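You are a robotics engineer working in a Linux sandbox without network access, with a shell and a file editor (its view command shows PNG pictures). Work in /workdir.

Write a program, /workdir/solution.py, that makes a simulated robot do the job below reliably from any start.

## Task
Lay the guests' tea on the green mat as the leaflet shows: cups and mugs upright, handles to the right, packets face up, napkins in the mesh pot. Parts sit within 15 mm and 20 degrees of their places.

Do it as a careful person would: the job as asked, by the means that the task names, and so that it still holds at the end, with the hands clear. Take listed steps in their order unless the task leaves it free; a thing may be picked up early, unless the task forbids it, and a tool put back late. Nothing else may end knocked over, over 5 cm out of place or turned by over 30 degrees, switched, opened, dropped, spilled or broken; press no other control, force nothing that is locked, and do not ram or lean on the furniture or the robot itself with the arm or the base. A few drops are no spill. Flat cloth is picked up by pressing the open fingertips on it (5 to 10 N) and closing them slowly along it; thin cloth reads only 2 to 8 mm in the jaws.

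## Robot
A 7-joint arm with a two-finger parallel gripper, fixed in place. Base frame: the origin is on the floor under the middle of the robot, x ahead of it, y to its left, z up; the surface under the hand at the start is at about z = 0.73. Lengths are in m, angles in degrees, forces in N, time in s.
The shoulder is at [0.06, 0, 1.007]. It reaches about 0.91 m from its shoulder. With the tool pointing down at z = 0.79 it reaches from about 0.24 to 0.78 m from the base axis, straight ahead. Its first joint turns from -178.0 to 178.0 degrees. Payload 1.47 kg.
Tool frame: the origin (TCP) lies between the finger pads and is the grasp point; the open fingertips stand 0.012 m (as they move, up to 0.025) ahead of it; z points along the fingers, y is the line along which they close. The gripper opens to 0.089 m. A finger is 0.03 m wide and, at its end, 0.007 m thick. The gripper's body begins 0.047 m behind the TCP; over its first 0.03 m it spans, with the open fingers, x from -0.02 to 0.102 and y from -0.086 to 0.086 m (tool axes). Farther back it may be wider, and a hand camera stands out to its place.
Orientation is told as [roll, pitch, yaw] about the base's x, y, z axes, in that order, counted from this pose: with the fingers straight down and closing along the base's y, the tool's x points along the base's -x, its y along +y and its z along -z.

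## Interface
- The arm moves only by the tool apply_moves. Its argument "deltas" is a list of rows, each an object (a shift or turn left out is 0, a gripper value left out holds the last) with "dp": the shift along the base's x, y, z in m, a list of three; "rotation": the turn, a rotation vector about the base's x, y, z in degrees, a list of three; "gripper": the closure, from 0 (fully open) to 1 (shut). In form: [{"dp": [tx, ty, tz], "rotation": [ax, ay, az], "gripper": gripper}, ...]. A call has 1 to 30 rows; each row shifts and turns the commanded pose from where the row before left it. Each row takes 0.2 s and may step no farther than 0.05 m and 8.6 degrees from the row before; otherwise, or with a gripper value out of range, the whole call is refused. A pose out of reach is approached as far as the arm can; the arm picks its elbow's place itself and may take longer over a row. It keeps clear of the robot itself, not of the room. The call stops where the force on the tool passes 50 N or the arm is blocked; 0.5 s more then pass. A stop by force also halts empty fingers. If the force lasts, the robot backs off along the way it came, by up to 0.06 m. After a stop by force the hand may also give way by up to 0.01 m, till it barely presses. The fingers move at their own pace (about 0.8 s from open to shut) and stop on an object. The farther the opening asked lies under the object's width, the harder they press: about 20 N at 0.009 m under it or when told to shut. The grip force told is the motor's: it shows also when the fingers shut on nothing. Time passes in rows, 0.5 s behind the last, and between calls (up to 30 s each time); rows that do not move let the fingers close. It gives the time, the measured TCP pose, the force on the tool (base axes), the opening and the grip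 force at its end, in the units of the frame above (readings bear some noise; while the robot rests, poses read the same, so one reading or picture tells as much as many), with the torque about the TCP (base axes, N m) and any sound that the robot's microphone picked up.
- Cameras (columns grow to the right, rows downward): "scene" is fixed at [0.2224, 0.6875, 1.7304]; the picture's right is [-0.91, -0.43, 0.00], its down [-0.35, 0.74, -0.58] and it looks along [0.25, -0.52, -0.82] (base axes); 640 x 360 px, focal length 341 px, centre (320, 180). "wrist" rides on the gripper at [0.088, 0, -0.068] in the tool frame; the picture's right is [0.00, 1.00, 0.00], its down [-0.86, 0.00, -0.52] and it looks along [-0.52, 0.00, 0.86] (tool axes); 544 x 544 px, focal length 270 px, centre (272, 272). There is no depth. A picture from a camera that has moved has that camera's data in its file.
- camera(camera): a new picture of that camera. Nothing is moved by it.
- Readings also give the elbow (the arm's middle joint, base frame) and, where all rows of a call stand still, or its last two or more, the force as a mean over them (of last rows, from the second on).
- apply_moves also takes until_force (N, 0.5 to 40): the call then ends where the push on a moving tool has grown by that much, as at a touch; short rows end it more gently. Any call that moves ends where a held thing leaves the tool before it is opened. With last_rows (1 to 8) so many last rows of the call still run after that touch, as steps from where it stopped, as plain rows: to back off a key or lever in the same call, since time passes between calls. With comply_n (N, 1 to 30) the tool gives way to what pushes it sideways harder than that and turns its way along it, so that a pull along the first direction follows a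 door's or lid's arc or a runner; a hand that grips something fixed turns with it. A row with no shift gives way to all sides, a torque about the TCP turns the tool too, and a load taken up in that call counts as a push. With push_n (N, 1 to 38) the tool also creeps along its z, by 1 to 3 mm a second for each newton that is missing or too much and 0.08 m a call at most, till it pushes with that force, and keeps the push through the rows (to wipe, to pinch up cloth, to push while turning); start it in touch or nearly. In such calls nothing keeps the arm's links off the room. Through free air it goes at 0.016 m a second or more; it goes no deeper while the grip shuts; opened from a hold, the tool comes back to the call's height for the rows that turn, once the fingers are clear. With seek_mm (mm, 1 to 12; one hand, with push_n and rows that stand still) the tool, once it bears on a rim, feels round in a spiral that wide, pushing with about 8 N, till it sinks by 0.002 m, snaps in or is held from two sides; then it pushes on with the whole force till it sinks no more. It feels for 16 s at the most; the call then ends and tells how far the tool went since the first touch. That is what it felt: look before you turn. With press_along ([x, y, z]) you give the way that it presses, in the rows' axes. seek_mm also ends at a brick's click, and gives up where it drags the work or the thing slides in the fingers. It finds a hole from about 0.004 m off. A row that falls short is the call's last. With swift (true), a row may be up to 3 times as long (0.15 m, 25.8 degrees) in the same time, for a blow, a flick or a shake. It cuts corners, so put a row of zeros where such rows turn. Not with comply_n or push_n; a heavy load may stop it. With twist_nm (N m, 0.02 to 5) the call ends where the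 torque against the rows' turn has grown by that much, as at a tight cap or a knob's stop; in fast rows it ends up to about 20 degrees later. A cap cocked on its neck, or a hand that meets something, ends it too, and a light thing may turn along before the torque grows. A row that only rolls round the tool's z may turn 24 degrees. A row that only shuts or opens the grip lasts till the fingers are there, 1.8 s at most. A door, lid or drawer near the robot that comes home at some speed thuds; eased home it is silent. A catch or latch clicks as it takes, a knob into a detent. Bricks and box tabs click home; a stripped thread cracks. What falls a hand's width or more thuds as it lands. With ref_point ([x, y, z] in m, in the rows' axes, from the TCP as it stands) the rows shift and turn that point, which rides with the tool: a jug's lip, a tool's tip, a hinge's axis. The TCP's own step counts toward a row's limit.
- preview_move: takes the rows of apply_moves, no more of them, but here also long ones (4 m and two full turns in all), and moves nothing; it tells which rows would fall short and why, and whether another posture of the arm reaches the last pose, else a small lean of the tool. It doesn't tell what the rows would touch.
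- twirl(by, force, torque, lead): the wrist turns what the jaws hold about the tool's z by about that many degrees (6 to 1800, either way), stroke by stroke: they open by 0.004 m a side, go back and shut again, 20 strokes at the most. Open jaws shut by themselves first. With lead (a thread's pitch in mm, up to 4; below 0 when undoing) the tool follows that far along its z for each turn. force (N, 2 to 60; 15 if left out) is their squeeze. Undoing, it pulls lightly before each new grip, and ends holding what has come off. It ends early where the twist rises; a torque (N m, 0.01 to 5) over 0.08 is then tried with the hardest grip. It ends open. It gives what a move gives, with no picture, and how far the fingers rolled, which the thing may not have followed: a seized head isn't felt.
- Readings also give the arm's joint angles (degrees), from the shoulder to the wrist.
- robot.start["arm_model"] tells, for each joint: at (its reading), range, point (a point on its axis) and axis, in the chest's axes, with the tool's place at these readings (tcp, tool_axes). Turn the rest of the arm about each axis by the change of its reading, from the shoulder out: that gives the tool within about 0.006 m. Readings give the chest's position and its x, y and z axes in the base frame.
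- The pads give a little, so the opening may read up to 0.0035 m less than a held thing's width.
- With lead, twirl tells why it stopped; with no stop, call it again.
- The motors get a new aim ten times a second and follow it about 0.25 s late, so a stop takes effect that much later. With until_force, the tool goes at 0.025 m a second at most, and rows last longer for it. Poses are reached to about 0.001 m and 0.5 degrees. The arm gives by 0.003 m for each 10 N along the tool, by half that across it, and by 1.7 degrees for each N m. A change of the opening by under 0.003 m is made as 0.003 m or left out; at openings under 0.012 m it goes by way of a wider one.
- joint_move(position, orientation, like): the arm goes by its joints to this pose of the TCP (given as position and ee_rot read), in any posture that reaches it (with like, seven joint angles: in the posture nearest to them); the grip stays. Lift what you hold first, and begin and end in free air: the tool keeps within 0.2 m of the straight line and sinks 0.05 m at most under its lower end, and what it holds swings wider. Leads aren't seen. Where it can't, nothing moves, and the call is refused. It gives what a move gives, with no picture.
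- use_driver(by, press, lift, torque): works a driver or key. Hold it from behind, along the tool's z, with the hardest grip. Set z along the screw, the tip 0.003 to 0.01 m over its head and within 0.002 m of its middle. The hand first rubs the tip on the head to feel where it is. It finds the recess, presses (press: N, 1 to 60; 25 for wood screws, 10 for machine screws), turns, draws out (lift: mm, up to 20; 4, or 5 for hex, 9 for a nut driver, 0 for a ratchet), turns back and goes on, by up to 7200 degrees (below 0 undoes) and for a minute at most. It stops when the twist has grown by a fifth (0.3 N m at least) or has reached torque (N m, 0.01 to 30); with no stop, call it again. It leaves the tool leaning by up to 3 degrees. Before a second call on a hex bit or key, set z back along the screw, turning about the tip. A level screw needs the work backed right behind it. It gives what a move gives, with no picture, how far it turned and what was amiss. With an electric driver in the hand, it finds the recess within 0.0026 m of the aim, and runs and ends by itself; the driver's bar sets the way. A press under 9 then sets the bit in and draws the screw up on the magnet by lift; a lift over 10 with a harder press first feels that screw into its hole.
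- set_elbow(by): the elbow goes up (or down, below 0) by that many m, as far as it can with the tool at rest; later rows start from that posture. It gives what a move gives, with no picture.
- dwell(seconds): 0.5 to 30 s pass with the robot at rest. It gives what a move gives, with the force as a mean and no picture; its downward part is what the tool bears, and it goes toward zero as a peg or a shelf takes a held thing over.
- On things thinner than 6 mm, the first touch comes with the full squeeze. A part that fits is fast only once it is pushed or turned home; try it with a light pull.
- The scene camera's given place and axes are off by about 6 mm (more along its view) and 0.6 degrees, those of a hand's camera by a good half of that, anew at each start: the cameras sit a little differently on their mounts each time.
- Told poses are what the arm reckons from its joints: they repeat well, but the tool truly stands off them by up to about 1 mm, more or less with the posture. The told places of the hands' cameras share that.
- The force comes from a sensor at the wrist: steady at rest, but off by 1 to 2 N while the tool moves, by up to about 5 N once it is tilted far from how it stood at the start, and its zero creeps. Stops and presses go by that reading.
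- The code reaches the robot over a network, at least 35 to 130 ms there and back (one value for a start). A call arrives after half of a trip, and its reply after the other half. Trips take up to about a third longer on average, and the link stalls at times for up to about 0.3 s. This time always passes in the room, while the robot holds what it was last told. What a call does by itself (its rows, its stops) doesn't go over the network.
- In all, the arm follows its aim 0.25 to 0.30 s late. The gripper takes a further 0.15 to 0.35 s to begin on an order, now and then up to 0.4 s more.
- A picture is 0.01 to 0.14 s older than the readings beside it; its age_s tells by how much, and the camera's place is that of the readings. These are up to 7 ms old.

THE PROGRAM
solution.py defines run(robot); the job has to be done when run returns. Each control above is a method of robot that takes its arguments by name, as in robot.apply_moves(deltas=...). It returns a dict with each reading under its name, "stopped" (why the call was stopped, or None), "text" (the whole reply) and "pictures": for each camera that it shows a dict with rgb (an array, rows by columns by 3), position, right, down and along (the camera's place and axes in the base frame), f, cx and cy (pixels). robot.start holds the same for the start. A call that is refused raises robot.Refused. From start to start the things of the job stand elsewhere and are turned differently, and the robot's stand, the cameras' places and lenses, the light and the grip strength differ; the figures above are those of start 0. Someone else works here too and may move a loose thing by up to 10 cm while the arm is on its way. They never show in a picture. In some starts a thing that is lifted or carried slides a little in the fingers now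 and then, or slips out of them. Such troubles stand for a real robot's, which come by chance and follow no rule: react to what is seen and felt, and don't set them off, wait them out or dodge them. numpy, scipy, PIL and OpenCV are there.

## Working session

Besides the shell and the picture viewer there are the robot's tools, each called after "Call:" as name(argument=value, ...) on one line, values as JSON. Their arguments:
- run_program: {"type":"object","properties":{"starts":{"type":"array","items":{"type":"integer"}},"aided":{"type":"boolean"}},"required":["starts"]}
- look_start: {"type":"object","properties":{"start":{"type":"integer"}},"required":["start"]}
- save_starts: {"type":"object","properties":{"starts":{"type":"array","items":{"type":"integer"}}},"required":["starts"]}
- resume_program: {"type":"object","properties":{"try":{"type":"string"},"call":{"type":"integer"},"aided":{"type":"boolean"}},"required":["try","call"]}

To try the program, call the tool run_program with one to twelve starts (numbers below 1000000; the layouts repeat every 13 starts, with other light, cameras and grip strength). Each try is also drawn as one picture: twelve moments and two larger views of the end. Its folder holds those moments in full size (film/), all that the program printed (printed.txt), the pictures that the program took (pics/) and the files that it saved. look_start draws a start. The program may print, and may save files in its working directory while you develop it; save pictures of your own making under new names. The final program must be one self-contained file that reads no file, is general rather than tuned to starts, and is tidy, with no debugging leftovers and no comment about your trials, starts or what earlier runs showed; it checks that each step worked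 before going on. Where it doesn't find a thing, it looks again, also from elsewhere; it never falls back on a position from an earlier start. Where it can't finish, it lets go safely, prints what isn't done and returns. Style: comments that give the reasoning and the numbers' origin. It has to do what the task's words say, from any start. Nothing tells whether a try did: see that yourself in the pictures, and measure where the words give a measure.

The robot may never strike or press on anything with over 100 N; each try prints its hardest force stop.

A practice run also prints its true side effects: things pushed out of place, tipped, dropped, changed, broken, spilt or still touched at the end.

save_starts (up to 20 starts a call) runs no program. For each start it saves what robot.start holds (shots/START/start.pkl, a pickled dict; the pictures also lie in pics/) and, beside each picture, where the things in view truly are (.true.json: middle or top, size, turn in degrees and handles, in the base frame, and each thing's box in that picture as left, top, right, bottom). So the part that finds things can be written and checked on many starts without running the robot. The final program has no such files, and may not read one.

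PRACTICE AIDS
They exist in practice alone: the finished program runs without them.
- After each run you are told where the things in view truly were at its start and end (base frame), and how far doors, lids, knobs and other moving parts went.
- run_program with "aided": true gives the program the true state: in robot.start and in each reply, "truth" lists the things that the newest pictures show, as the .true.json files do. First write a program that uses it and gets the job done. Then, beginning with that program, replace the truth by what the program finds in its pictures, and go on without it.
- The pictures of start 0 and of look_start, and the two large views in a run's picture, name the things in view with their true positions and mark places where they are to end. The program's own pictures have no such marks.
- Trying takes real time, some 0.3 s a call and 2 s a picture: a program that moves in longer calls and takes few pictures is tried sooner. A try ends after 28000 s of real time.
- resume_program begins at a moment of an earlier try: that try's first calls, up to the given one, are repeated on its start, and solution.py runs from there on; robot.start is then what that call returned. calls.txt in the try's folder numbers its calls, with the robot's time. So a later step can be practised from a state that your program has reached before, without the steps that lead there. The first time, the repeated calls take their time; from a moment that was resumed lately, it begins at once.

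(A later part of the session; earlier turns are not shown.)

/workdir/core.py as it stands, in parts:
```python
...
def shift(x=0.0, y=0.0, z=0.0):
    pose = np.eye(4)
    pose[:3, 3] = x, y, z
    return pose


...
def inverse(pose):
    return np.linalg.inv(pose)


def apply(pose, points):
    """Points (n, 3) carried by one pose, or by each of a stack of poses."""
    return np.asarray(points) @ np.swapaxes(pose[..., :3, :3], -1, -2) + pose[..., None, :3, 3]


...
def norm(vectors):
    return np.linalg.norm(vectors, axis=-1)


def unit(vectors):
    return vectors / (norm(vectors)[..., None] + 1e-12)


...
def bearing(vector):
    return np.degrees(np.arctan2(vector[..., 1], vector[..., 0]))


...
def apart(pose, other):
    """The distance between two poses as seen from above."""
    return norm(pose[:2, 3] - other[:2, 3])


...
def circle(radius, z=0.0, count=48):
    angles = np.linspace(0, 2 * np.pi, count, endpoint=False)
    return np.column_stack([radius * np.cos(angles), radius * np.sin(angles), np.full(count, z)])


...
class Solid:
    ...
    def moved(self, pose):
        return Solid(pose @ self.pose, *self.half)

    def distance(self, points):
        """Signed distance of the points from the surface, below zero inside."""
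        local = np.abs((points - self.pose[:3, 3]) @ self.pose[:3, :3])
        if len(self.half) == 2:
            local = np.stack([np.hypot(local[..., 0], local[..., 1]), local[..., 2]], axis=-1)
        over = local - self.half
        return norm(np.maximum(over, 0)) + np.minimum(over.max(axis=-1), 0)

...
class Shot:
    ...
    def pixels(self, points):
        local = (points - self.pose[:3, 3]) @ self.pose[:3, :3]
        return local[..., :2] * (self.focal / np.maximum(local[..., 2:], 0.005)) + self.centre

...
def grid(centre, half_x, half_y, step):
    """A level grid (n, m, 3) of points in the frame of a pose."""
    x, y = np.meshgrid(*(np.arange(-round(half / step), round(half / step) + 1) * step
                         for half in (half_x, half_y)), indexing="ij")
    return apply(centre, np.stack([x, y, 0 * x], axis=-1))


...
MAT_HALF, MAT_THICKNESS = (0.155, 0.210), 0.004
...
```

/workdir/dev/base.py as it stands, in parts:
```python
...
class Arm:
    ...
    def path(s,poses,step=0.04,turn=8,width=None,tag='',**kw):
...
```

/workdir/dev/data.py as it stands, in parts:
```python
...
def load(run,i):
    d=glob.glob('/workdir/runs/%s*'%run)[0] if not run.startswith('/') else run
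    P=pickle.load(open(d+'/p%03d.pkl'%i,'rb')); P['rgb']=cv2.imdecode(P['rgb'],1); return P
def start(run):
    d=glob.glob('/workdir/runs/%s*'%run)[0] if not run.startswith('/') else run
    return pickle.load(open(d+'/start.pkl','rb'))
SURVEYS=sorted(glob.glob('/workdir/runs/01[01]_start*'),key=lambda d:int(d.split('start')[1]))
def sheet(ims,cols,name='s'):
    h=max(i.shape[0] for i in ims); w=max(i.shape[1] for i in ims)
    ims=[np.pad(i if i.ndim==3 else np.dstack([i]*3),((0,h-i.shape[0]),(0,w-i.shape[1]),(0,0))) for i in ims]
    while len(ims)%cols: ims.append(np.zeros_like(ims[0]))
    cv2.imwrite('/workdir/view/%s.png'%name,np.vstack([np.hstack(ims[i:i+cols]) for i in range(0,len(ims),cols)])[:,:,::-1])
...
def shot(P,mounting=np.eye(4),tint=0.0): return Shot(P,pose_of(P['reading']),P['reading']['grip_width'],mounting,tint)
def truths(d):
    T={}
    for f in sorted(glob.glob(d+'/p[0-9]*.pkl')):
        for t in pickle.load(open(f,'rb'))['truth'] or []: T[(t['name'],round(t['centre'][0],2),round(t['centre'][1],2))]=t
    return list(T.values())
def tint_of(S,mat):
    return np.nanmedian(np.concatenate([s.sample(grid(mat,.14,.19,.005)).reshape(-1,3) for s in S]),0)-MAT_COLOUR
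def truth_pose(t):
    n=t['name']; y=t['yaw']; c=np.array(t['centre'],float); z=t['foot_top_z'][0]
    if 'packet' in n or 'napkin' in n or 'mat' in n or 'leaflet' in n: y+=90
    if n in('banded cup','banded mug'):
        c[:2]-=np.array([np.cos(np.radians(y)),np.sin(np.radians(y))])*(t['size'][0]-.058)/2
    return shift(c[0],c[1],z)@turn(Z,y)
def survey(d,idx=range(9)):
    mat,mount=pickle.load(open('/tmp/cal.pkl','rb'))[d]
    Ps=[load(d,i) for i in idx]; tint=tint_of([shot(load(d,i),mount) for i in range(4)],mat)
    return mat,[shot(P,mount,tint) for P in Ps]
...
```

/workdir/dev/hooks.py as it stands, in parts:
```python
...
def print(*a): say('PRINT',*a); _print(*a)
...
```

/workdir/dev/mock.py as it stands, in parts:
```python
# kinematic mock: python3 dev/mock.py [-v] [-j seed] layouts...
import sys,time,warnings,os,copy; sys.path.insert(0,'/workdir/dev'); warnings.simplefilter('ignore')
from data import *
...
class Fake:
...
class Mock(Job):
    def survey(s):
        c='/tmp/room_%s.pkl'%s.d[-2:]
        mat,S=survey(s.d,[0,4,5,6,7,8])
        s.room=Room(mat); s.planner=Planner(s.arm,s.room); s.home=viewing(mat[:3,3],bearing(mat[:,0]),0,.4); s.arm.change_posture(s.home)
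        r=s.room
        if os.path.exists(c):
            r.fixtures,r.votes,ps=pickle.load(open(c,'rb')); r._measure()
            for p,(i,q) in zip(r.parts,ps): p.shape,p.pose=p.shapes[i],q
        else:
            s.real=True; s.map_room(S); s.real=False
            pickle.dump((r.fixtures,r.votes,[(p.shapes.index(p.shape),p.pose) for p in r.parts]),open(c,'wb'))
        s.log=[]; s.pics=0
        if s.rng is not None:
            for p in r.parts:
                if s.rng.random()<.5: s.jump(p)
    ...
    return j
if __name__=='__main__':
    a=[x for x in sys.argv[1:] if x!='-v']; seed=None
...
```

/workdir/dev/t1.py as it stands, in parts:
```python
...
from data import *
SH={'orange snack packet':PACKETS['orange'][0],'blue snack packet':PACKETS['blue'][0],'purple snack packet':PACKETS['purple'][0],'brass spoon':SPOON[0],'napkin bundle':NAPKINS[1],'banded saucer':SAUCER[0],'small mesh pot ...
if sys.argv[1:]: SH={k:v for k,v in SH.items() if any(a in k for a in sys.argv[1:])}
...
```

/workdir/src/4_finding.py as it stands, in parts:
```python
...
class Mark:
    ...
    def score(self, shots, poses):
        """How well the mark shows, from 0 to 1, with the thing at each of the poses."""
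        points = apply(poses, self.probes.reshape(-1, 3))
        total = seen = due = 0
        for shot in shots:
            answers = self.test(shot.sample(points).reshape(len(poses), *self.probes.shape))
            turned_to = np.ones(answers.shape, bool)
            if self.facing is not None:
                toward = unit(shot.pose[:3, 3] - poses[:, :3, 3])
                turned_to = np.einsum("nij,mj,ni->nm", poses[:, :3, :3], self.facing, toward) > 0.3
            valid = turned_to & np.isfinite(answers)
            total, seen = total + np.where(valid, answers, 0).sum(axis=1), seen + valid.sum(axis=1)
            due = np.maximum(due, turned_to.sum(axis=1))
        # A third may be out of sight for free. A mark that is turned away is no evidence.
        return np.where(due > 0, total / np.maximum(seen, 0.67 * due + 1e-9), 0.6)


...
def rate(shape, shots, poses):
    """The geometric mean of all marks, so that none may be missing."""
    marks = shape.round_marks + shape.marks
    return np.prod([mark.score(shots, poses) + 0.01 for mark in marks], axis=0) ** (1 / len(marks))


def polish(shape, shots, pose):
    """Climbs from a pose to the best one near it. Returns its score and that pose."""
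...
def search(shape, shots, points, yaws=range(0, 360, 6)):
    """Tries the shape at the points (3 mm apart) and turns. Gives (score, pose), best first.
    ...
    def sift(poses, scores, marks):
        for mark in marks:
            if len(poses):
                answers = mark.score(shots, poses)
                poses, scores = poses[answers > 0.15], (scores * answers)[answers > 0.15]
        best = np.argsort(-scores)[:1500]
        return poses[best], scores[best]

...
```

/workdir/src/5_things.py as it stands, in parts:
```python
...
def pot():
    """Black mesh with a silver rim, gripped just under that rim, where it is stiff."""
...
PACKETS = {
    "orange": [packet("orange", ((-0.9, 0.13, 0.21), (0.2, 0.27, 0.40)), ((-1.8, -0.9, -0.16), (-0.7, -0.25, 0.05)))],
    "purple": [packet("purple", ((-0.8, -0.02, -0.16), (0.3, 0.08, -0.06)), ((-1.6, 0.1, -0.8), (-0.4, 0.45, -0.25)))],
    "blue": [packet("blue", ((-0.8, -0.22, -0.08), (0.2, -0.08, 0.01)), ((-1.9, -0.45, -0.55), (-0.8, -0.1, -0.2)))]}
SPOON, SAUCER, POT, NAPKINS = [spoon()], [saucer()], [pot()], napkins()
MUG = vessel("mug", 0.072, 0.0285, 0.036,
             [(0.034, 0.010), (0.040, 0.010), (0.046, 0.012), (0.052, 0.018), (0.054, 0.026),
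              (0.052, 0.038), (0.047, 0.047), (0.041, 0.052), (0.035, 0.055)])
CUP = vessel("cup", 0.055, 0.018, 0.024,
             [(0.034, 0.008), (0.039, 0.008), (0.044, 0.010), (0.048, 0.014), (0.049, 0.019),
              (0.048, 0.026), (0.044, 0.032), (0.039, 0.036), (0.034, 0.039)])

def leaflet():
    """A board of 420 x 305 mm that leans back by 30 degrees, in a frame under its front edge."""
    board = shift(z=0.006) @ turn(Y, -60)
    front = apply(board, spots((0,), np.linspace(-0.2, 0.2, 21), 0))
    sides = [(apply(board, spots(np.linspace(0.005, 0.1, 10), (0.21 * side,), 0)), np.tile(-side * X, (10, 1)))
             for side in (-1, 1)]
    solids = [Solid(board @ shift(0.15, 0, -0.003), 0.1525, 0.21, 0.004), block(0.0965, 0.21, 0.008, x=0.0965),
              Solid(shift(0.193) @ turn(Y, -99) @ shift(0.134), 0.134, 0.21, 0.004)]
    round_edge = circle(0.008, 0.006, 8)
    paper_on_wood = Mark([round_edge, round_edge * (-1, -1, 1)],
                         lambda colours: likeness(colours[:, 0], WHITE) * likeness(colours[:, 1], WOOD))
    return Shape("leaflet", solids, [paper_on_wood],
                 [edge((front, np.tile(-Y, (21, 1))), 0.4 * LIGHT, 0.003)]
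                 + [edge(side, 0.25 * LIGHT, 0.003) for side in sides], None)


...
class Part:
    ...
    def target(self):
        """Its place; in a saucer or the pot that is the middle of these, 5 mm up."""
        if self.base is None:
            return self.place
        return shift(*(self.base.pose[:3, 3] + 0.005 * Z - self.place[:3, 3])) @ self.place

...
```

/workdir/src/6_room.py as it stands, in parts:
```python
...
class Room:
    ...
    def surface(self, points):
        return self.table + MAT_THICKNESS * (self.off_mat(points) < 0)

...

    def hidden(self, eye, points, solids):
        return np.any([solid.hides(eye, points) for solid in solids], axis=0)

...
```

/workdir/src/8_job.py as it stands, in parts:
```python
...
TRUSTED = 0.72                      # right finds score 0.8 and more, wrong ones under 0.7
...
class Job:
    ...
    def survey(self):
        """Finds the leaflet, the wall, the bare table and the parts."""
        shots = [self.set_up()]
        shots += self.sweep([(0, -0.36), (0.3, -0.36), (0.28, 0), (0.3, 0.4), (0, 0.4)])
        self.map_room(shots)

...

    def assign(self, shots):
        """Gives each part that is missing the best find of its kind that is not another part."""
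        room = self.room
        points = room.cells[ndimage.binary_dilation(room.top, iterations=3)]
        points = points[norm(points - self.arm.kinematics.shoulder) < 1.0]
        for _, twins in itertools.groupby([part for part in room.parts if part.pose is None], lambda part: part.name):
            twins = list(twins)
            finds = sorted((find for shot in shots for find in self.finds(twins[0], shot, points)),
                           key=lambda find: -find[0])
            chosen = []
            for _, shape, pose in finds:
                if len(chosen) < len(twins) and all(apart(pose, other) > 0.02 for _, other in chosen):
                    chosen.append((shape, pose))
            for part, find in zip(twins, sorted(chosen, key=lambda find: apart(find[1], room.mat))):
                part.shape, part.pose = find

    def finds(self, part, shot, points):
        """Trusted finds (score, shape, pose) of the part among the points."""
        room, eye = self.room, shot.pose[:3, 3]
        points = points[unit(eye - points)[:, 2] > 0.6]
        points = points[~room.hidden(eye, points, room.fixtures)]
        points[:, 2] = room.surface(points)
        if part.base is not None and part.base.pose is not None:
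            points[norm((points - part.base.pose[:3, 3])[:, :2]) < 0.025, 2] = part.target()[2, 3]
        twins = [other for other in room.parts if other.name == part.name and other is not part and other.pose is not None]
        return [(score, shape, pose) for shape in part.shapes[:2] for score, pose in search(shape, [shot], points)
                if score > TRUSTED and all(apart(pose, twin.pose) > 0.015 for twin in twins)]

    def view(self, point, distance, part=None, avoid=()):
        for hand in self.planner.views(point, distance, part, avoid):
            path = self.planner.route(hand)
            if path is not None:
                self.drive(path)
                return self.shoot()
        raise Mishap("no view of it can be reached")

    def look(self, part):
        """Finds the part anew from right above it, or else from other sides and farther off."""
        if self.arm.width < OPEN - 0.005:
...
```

```bash
cd /workdir && python3 - <<'E'
p='src/4_finding.py'; s=open(p).read()
s=s.replace('''        # A third may be out of sight for free. A mark that is turned away is no evidence.
        return np.where(due > 0, total / np.maximum(seen, 0.67 * due + 1e-9), 0.6)''','''        # A third may be out of sight for free. A mark that is turned away is no evidence.
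        return np.where(due > 0, total / np.maximum(seen, 0.67 * due + 1e-9), np.nan)''')
s=s.replace('''    marks = shape.round_marks + shape.marks
    return np.prod([mark.score(shots, poses) + 0.01 for mark in marks], axis=0) ** (1 / len(marks))''','''    return np.exp(np.nanmean([np.log(mark.score(shots, poses) + 0.01) for mark in shape.round_marks + shape.marks], axis=0))''')
s=s.replace("                answers = mark.score(shots, poses)\n","                answers = np.nan_to_num(mark.score(shots, poses), nan=1)\n")
s=s.replace('''                toward = unit(shot.pose[:3, 3] - poses[:, :3, 3])
                turned_to = np.einsum("nij,mj,ni->nm", poses[:, :3, :3], self.facing, toward) > 0.3''','''                toward = unit(shot.pose[:3, 3] - points[:, :len(self.facing)])
                turned_to = np.einsum("nij,mj,nmi->nm", poses[:, :3, :3], self.facing, toward) > 0.35''')
open(p,'w').write(s)

p='src/8_job.py'; s=open(p).read()
old=s[s.index("    def assign(self"):s.index("    def view(self")]
new='''    def assign(self, shots):
        """Gives the parts that are missing the best finds that are not some other part."""
        room = self.room
        points = room.cells[ndimage.binary_dilation(room.top, iterations=3)]
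        points = points[norm(points - self.arm.kinematics.shoulder) < 1.0]
        missing = [part for part in room.parts if part.pose is None]
        kinds = {part.name: part for part in missing}
        finds = [find for part in kinds.values() for shot in shots for find in self.finds(part, shot, points)]
        for _, shape, pose in sorted(finds, key=lambda find: -find[0]):
            part = next((part for part in missing if part.pose is None and part.name == shape.name), None)
            if part and not room.clashes(part, shape, pose):
                part.shape, part.pose = shape, pose
        # Of two alike, the one nearer to the mat is taken first.
        for first, second in zip(missing, missing[1:]):
            if first.name == second.name and second.pose is not None and apart(second.pose, room.mat) < apart(first.pose, room.mat):
                first.shape, first.pose, second.shape, second.pose = second.shape, second.pose, first.shape, first.pose

    def finds(self, part, shot, points):
        """Trusted finds (score, shape, pose) of the part among the points."""
        room, eye = self.room, shot.pose[:3, 3]
        points = points[unit(eye - points)[:, 2] > 0.6]
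        points = points[~room.hidden(eye, points, room.fixtures)]
        points[:, 2] = room.surface(points)
        in_base = np.zeros(len(points), bool)
        if part.base is not None and part.base.pose is not None:
            in_base = norm((points - part.base.pose[:3, 3])[:, :2]) < 0.027
            points[in_base, 2] = part.target()[2, 3]
        finds = []
        for shape in part.shapes[:2]:
            # The napkins stand nowhere but in the pot.
            for score, pose in search(shape, [shot], points[in_base] if shape is NAPKINS[0] else points):
                # Where another part is known to be, the better match counts.
                rivals = [polish(other.shape, [shot], other.pose)[0] for other in room.clashes(part, shape, pose)]
                if score > TRUSTED and score > max(rivals, default=0) + 0.1:
                    finds.append((score, shape, pose))
        return finds

'''
s=s.replace(old,new); open(p,'w').write(s)
p='src/6_room.py'; s=open(p).read()
s=s.replace('''    def hidden(self''','''    def clashes(self, part, shape, pose):
        """The other parts that are known to be where this one would be."""
        def covers(shape, pose, other):
            return min(solid.moved(pose).distance(other[:3, 3] + 0.005 * Z) for solid in shape.solids) < 0.003

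        others = [other for other in self.parts if other.pose is not None and other is not part
                  and not (shape.rests_in and other.name == shape.rests_in or other.shape.rests_in == shape.name)]
        return [other for other in others if covers(shape, pose, other.pose) or covers(other.shape, other.pose, pose)]

    def hidden(self''',1)
open(p,'w').write(s)
E
python3 - <<'E'
p='/workdir/src/6_room.py'; s=open(p).read()
s=s.replace('''        others = [other for other in self.parts if other.pose is not None and other is not part
                  and not (shape.rests_in and other.name == shape.rests_in or other.shape.rests_in == shape.name)]
''','''        others = [other for other in self.parts if other.pose is not None and other is not part
                  and {shape, other.shape} not in NESTED]
''')
open(p,'w').write(s)
p='/workdir/src/5_things.py'; s=open(p).read()
s=s.replace('''

def leaflet():''','''NESTED = {CUP[0], SAUCER[0]}, {NAPKINS[0], POT[0]}


def leaflet():''',1)
open(p,'w').write(s)
E
cat > dev/t3.py <<'E'
# scores at the true poses and false finds, in look/fetch pictures of runs: t3.py RUN.. [-k kind]
import sys,time,warnings; sys.path.insert(0,'/workdir/dev'); warnings.simplefilter('ignore')
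from data import *
SH={'orange snack packet':PACKETS['orange'],'blue snack packet':PACKETS['blue'],'purple snack packet':PACKETS['purple'],'brass spoon':SPOON,'napkin bundle':NAPKINS,'banded saucer':SAUCER,'small mesh pot':POT,'banded mug':MUG,'banded cup':CUP}
def shape_of(t):
    sh=SH[t['name']]
    if t['name'] in('banded mug','banded cup'): return 0 if t['tilt']<20 else 1 if t['tilt']>160 else 2
    if t['name']=='napkin bundle': return 1 if t['tilt']<20 or t['tilt']>160 else 0
    return 0
def pics(runs,tags=('look','fetch')):
    for r in runs:
        for d in sorted(glob.glob('/workdir/runs/%s*'%r)):
            for f in sorted(glob.glob(d+'/p[0-9]*.pkl')):
                P=pickle.load(open(f,'rb'))
                if P['tag'].split(' ')[0] in tags and P.get('cal') and P['truth']:
                    P['rgb']=cv2.imdecode(P['rgb'],1); P['id']=d.split('/')[-1][:3]+'_'+d.split('start')[-1]+':'+f[-7:-4]; yield P
if __name__=='__main__':
    a=sys.argv[1:]; kind=''
    if '-k' in a: i=a.index('-k'); kind=a[i+1]; del a[i:i+2]
    R={}; F={}
    for P in pics(a):
        tag,name=P['tag'].split(' ',1)
        if kind not in name: continue
        mat,mo,ti=P['cal']; s=shot(P,mo,ti); T=[t for t in P['truth'] if t['name'] in SH and SH[t['name']][0].name==name]
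        if not T: continue
        aim=lambda t:norm(s.pixels(np.array([t['centre']]))[0]-(272,200))
        t=min(T,key=aim); i=shape_of(t); sh=SH[t['name']][i]; tp=truth_pose(t)
        if aim(t)>150 or (name in('cup','mug') and i==2): continue
        if sh is not NAPKINS[0] and name!='cup': tp[2,3]=mat[2,3]-.004*(np.abs((inverse(mat)@tp)[:2,3])>MAT_HALF).any()
        sc,p=polish(sh,[s],tp); e=inverse(tp)@p
        R.setdefault((name,i,tag),[]).append((sc,e[0,3]*1e3,e[1,3]*1e3,bearing(e[:,0]),P['id'],[round(float(m.score([s],p[None])[0]),2) for m in sh.round_marks+sh.marks]))
        if tag=='look':
            pts=grid(shift(*tp[:3,3]),.14,.14,.003).reshape(-1,3); pts[:,2]=mat[2,3]-.002
            for k,h in enumerate(SH[t['name']][:2]):
                if h is NAPKINS[0]: continue
                for c,q in search(h,[s],pts):
                    if c>.6 and all(apart(q,truth_pose(x))>.012 or shape_of(x)!=k for x in T):
                        n=min(P['truth'],key=lambda x:norm(np.array(x['centre'][:2])-q[:2,3]))
                        F.setdefault((name,k),[]).append((round(float(c),2),P['id'],n['name'][-12:],int(n['tilt']),round(norm(np.array(n['centre'][:2])-q[:2,3])*1e3)))
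    np.set_printoptions(precision=2,suppress=True,linewidth=200)
    for k,v in sorted(R.items()):
        v.sort(key=lambda x:x[0]); x=np.array([y[:4] for y in v]); print(k,len(v),'score',x[[0,len(v)//4,len(v)//2],0],'mean',x[:,1:].mean(0),'max',abs(x[:,1:]).max(0),'worst',*v[0][4:])
    for k,v in sorted(F.items()): print('false',k,len(v),sorted(v)[::-1][:4])
E
cat > dev/t4.py <<'E'
# survey assignment against truth
import sys; sys.path.insert(0,'/workdir/dev')
from mock import *
from t3 import SH,shape_of
for d in SURVEYS[int(sys.argv[1])::2]:
    if os.path.exists('/tmp/room_%s.pkl'%d[-2:]): os.remove('/tmp/room_%s.pkl'%d[-2:])
    j=Mock(Fake(start(d))); j.d=d; j.rng=None; t0=time.time(); j.survey(); T=truths(d); o=[]
    for p in j.room.parts:
        c=[(apart(truth_pose(t),p.pose),shape_of(t)) for t in T if SH.get(t['name']) is p.shapes] if p.pose is not None else [(9,0)]
        if min(c)[0]>.005 or min(c)[1]!=p.shapes.index(p.shape): o.append((p.name,round(min(c)[0],3)))
    print(int(d[-2:])%13,o,'%.0fs'%(time.time()-t0),flush=True)
E
./build.sh dev hooks; export OMP_NUM_THREADS=1; (python3 dev/t4.py 0 & python3 dev/t4.py 1; wait) | tr '\n' ';'; echo; python3 dev/t3.py 014
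```

```text
1668 solution.py
0 [('napkins', np.float64(0.001))] 18s;1 [('napkins', np.float64(0.001))] 19s;2 [('napkins', np.float64(0.001))] 19s;3 [('napkins', np.float64(0.001))] 19s;4 [('napkins', np.float64(0.0))] 19s;5 [('napkins', np.float64(0.001))] 19s;6 [('napkins', np.float64(0.001))] 17s;7 [('napkins', np.float64(0.001))] 17s;8 [('spoon', np.float64(0.011)), ('napkins', np.float64(0.0))] 18s;9 [('napkins', np.float64(0.002))] 18s;10 [('napkins', np.float64(0.001))] 19s;11 [('napkins', np.float64(0.001))] 19s;12 [('napkins', np.float64(0.003))] 18s;
('blue packet', 0, 'fetch') 1 score [0.85 0.85 0.85] mean [-1.25 -2.25 -0.  ] max [1.25 2.25 0.  ] worst 014_16:025 [0.65, 0.8, 0.82, 1.0, 0.98]
('blue packet', 0, 'look') 2 score [0.93 0.93 0.94] mean [-1.25 -0.5  -0.38] max [1.75 0.75 0.75] worst 014_16:028 [0.83, 1.0, 0.84, 1.0, 0.92]
('cup', 1, 'fetch') 20 score [0.85 0.87 0.92] mean [-2.24 -0.49  0.43] max [3.49 1.55 2.63] worst 014_16:095 [1.0, 0.53, 0.95, 1.0, 0.83]
('cup', 1, 'look') 21 score [0.9  0.9  0.92] mean [-1.46  0.18  0.46] max [2.75 2.05 2.25] worst 014_16:094 [1.0, 0.56, 1.0, 1.0, 0.99]
('mug', 0, 'fetch') 2 score [0.87 0.87 0.92] mean [-1.   -0.62 -0.  ] max [1.01 1.   1.88] worst 014_16:040 [1.0, 0.99, 0.56, 0.99]
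('mug', 0, 'look') 4 score [0.84 0.93 1.01] mean [-0.49 -0.06 -1.13] max [1.5  0.75 3.  ] worst 014_16:058 [1.0, 0.94, 0.49, 1.0]
('mug', 1, 'fetch') 4 score [0.74 0.96 0.99] mean [ 2.66 -0.57  2.91] max [5.4  1.03 6.37] worst 014_16:045 [1.0, 0.72, 0.78, 1.0, 0.37]
('mug', 1, 'look') 4 score [0.97 0.97 0.99] mean [-0.58 -0.02  0.84] max [0.77 0.52 2.62] worst 014_16:044 [1.0, 0.93, 0.88, 1.0, 1.0]
('orange packet', 0, 'fetch') 1 score [0.8 0.8 0.8] mean [-1.25  0.25  0.  ] max [1.25 0.25 0.  ] worst 014_16:015 [0.71, 0.63, 0.74, 0.98, 0.96]
('orange packet', 0, 'look') 2 score [0.85 0.85 0.89] mean [-1.88 -0.37 -0.19] max [2.   0.75 0.37] worst 014_16:018 [0.64, 1.0, 0.73, 0.98, 0.91]
('purple packet', 0, 'fetch') 1 score [0.91 0.91 0.91] mean [-1.25 -0.25  0.  ] max [1.25 0.25 0.  ] worst 014_16:020 [0.82, 1.0, 0.77, 0.99, 0.94]
('purple packet', 0, 'look') 2 score [0.91 0.91 0.92] mean [-2.13 -0.75  0.  ] max [2.25 1.5  0.  ] worst 014_16:023 [0.83, 1.0, 0.78, 1.0, 0.91]
('saucer', 0, 'fetch') 2 score [0.74 0.74 0.75] mean [-0.5 -0.  -0. ] max [1.75 1.25 0.  ] worst 014_16:060 [1.0, 0.61, 0.63]
('saucer', 0, 'look') 4 score [1. 1. 1.] mean [-0.  0. -0.] max [1.   0.25 0.  ] worst 014_16:068 [1.0, 1.0, 0.96]
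('spoon', 0, 'fetch') 1 score [0.94 0.94 0.94] mean [2.25 0.5  0.  ] max [2.25 0.5  0.  ] worst 014_16:010 [1.0, 0.77, 1.0, 1.0, 0.96, 0.89, 0.94]
('spoon', 0, 'look') 3 score [0.93 0.93 0.93] mean [ 0.17 -0.08  0.25] max [1.5  0.5  0.75] worst 014_16:013 [1.0, 0.74, 1.0, 1.0, 0.88, 0.87, 0.97]
false ('blue packet', 0) 3 [(0.68, '014_16:028', 'snack packet', 0, 13), (0.62, '014_16:028', 'snack packet', 0, 36), (0.62, '014_16:024', 'snack packet', 0, 37)]
false ('cup', 0) 58 [(0.69, '014_16:136', 'banded cup', 180, 35), (0.69, '014_16:128', 'banded cup', 180, 33), (0.69, '014_16:124', 'banded cup', 180, 32), (0.69, '014_16:116', 'banded cup', 180, 32)]
false ('cup', 1) 84 [(0.81, '014_16:073', 'banded cup', 180, 43), (0.8, '014_16:081', 'banded cup', 180, 43), (0.8, '014_16:077', 'banded cup', 180, 44), (0.77, '014_16:120', 'banded cup', 180, 15)]
false ('mug', 0) 10 [(0.68, '014_16:044', 'banded cup', 180, 20), (0.68, '014_16:029', 'banded mug', 180, 27), (0.66, '014_16:029', 'banded cup', 180, 24), (0.65, '014_16:044', 'banded cup', 180, 7)]
false ('mug', 1) 41 [(0.83, '014_16:058', 'all mesh pot', 0, 112), (0.81, '014_16:043', 'banded mug', 0, 98), (0.8, '014_16:029', 'banded cup', 180, 27), (0.79, '014_16:048', 'anded saucer', 0, 37)]
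false ('purple packet', 0) 1 [(0.6, '014_16:023', 'snack packet', 0, 38)]
```

```bash
cd /workdir && sed -i "s/return 1 if t\['tilt'\]<20 or t\['tilt'\]>160 else 0/return 1 if 60<t['tilt']<120 else 0/" dev/t3.py && cat > dev/crop.py <<'E'
# crop.py name size id... : crops round the nearest thing of that name, with the model's marks
import sys; sys.path.insert(0,'/workdir/dev')
from t3 import *
def get(i):
    r,n=i.split(':'); r=r.replace('_','_start'); return load(r,int(n))
if __name__=='__main__':
    name=[k for k in SH if sys.argv[1] in k][0]; size=float(sys.argv[2]); ims=[]; marks=os.environ.get('M') if (os:=__import__('os')) else 0
    for i in sys.argv[3:]:
        P=get(i)
        if P.get('cal') and P['cal'][0] is not None: mat,mo,ti=P['cal']
        else:
            d=glob.glob('/workdir/runs/%s*'%i.split(':')[0].replace('_','_start'))[0]; mat,mo=pickle.load(open('/tmp/cal.pkl','rb'))[d]; ti=tint_of([shot(load(d,k),mo) for k in range(4)],mat)
        s=shot(P,mo,ti); t=min([t for t in P['truth'] if t['name']==name],key=lambda t:norm(s.pixels(np.array([t['centre']]))[0]-(272,200)))
        c=s.pixels(np.array([t['centre']]))[0]; h=size*s.focal/norm(s.pose[:3,3]-t['centre']); k=160/h
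        A=np.array([[k,0,160-k*c[0]],[0,k,160-k*c[1]]]); im=cv2.warpAffine(P['rgb'],A,(320,320),flags=cv2.INTER_CUBIC)
        im=np.clip(im*(215/np.percentile(im,98)),0,255).astype(np.uint8)
        if marks:
            sh=SH[name][shape_of(t)]
            for m,col in zip(sh.round_marks+sh.marks,itertools.cycle([(255,0,0),(0,255,0),(0,0,255),(255,0,255),(255,255,0),(0,255,255)])):
                for q in s.pixels(apply(truth_pose(t),m.probes[0]))@A[:,:2].T+A[:,2]: cv2.circle(im,tuple(int(x) for x in q.round()),1,col,-1)
        cv2.putText(im,i,(3,12),0,.4,(255,255,0),1); ims.append(im)
    sheet(ims,5)
E
python3 dev/crop.py cup 0.065 014_16:69 014_16:94 014_16:95 014_16:140 014_16:141 011_13:8 011_14:8 011_15:8 011_17:8 011_20:8 011_21:8 011_22:8 011_23:8 011_24:8 011_25:8
```

```text
(no output)
```

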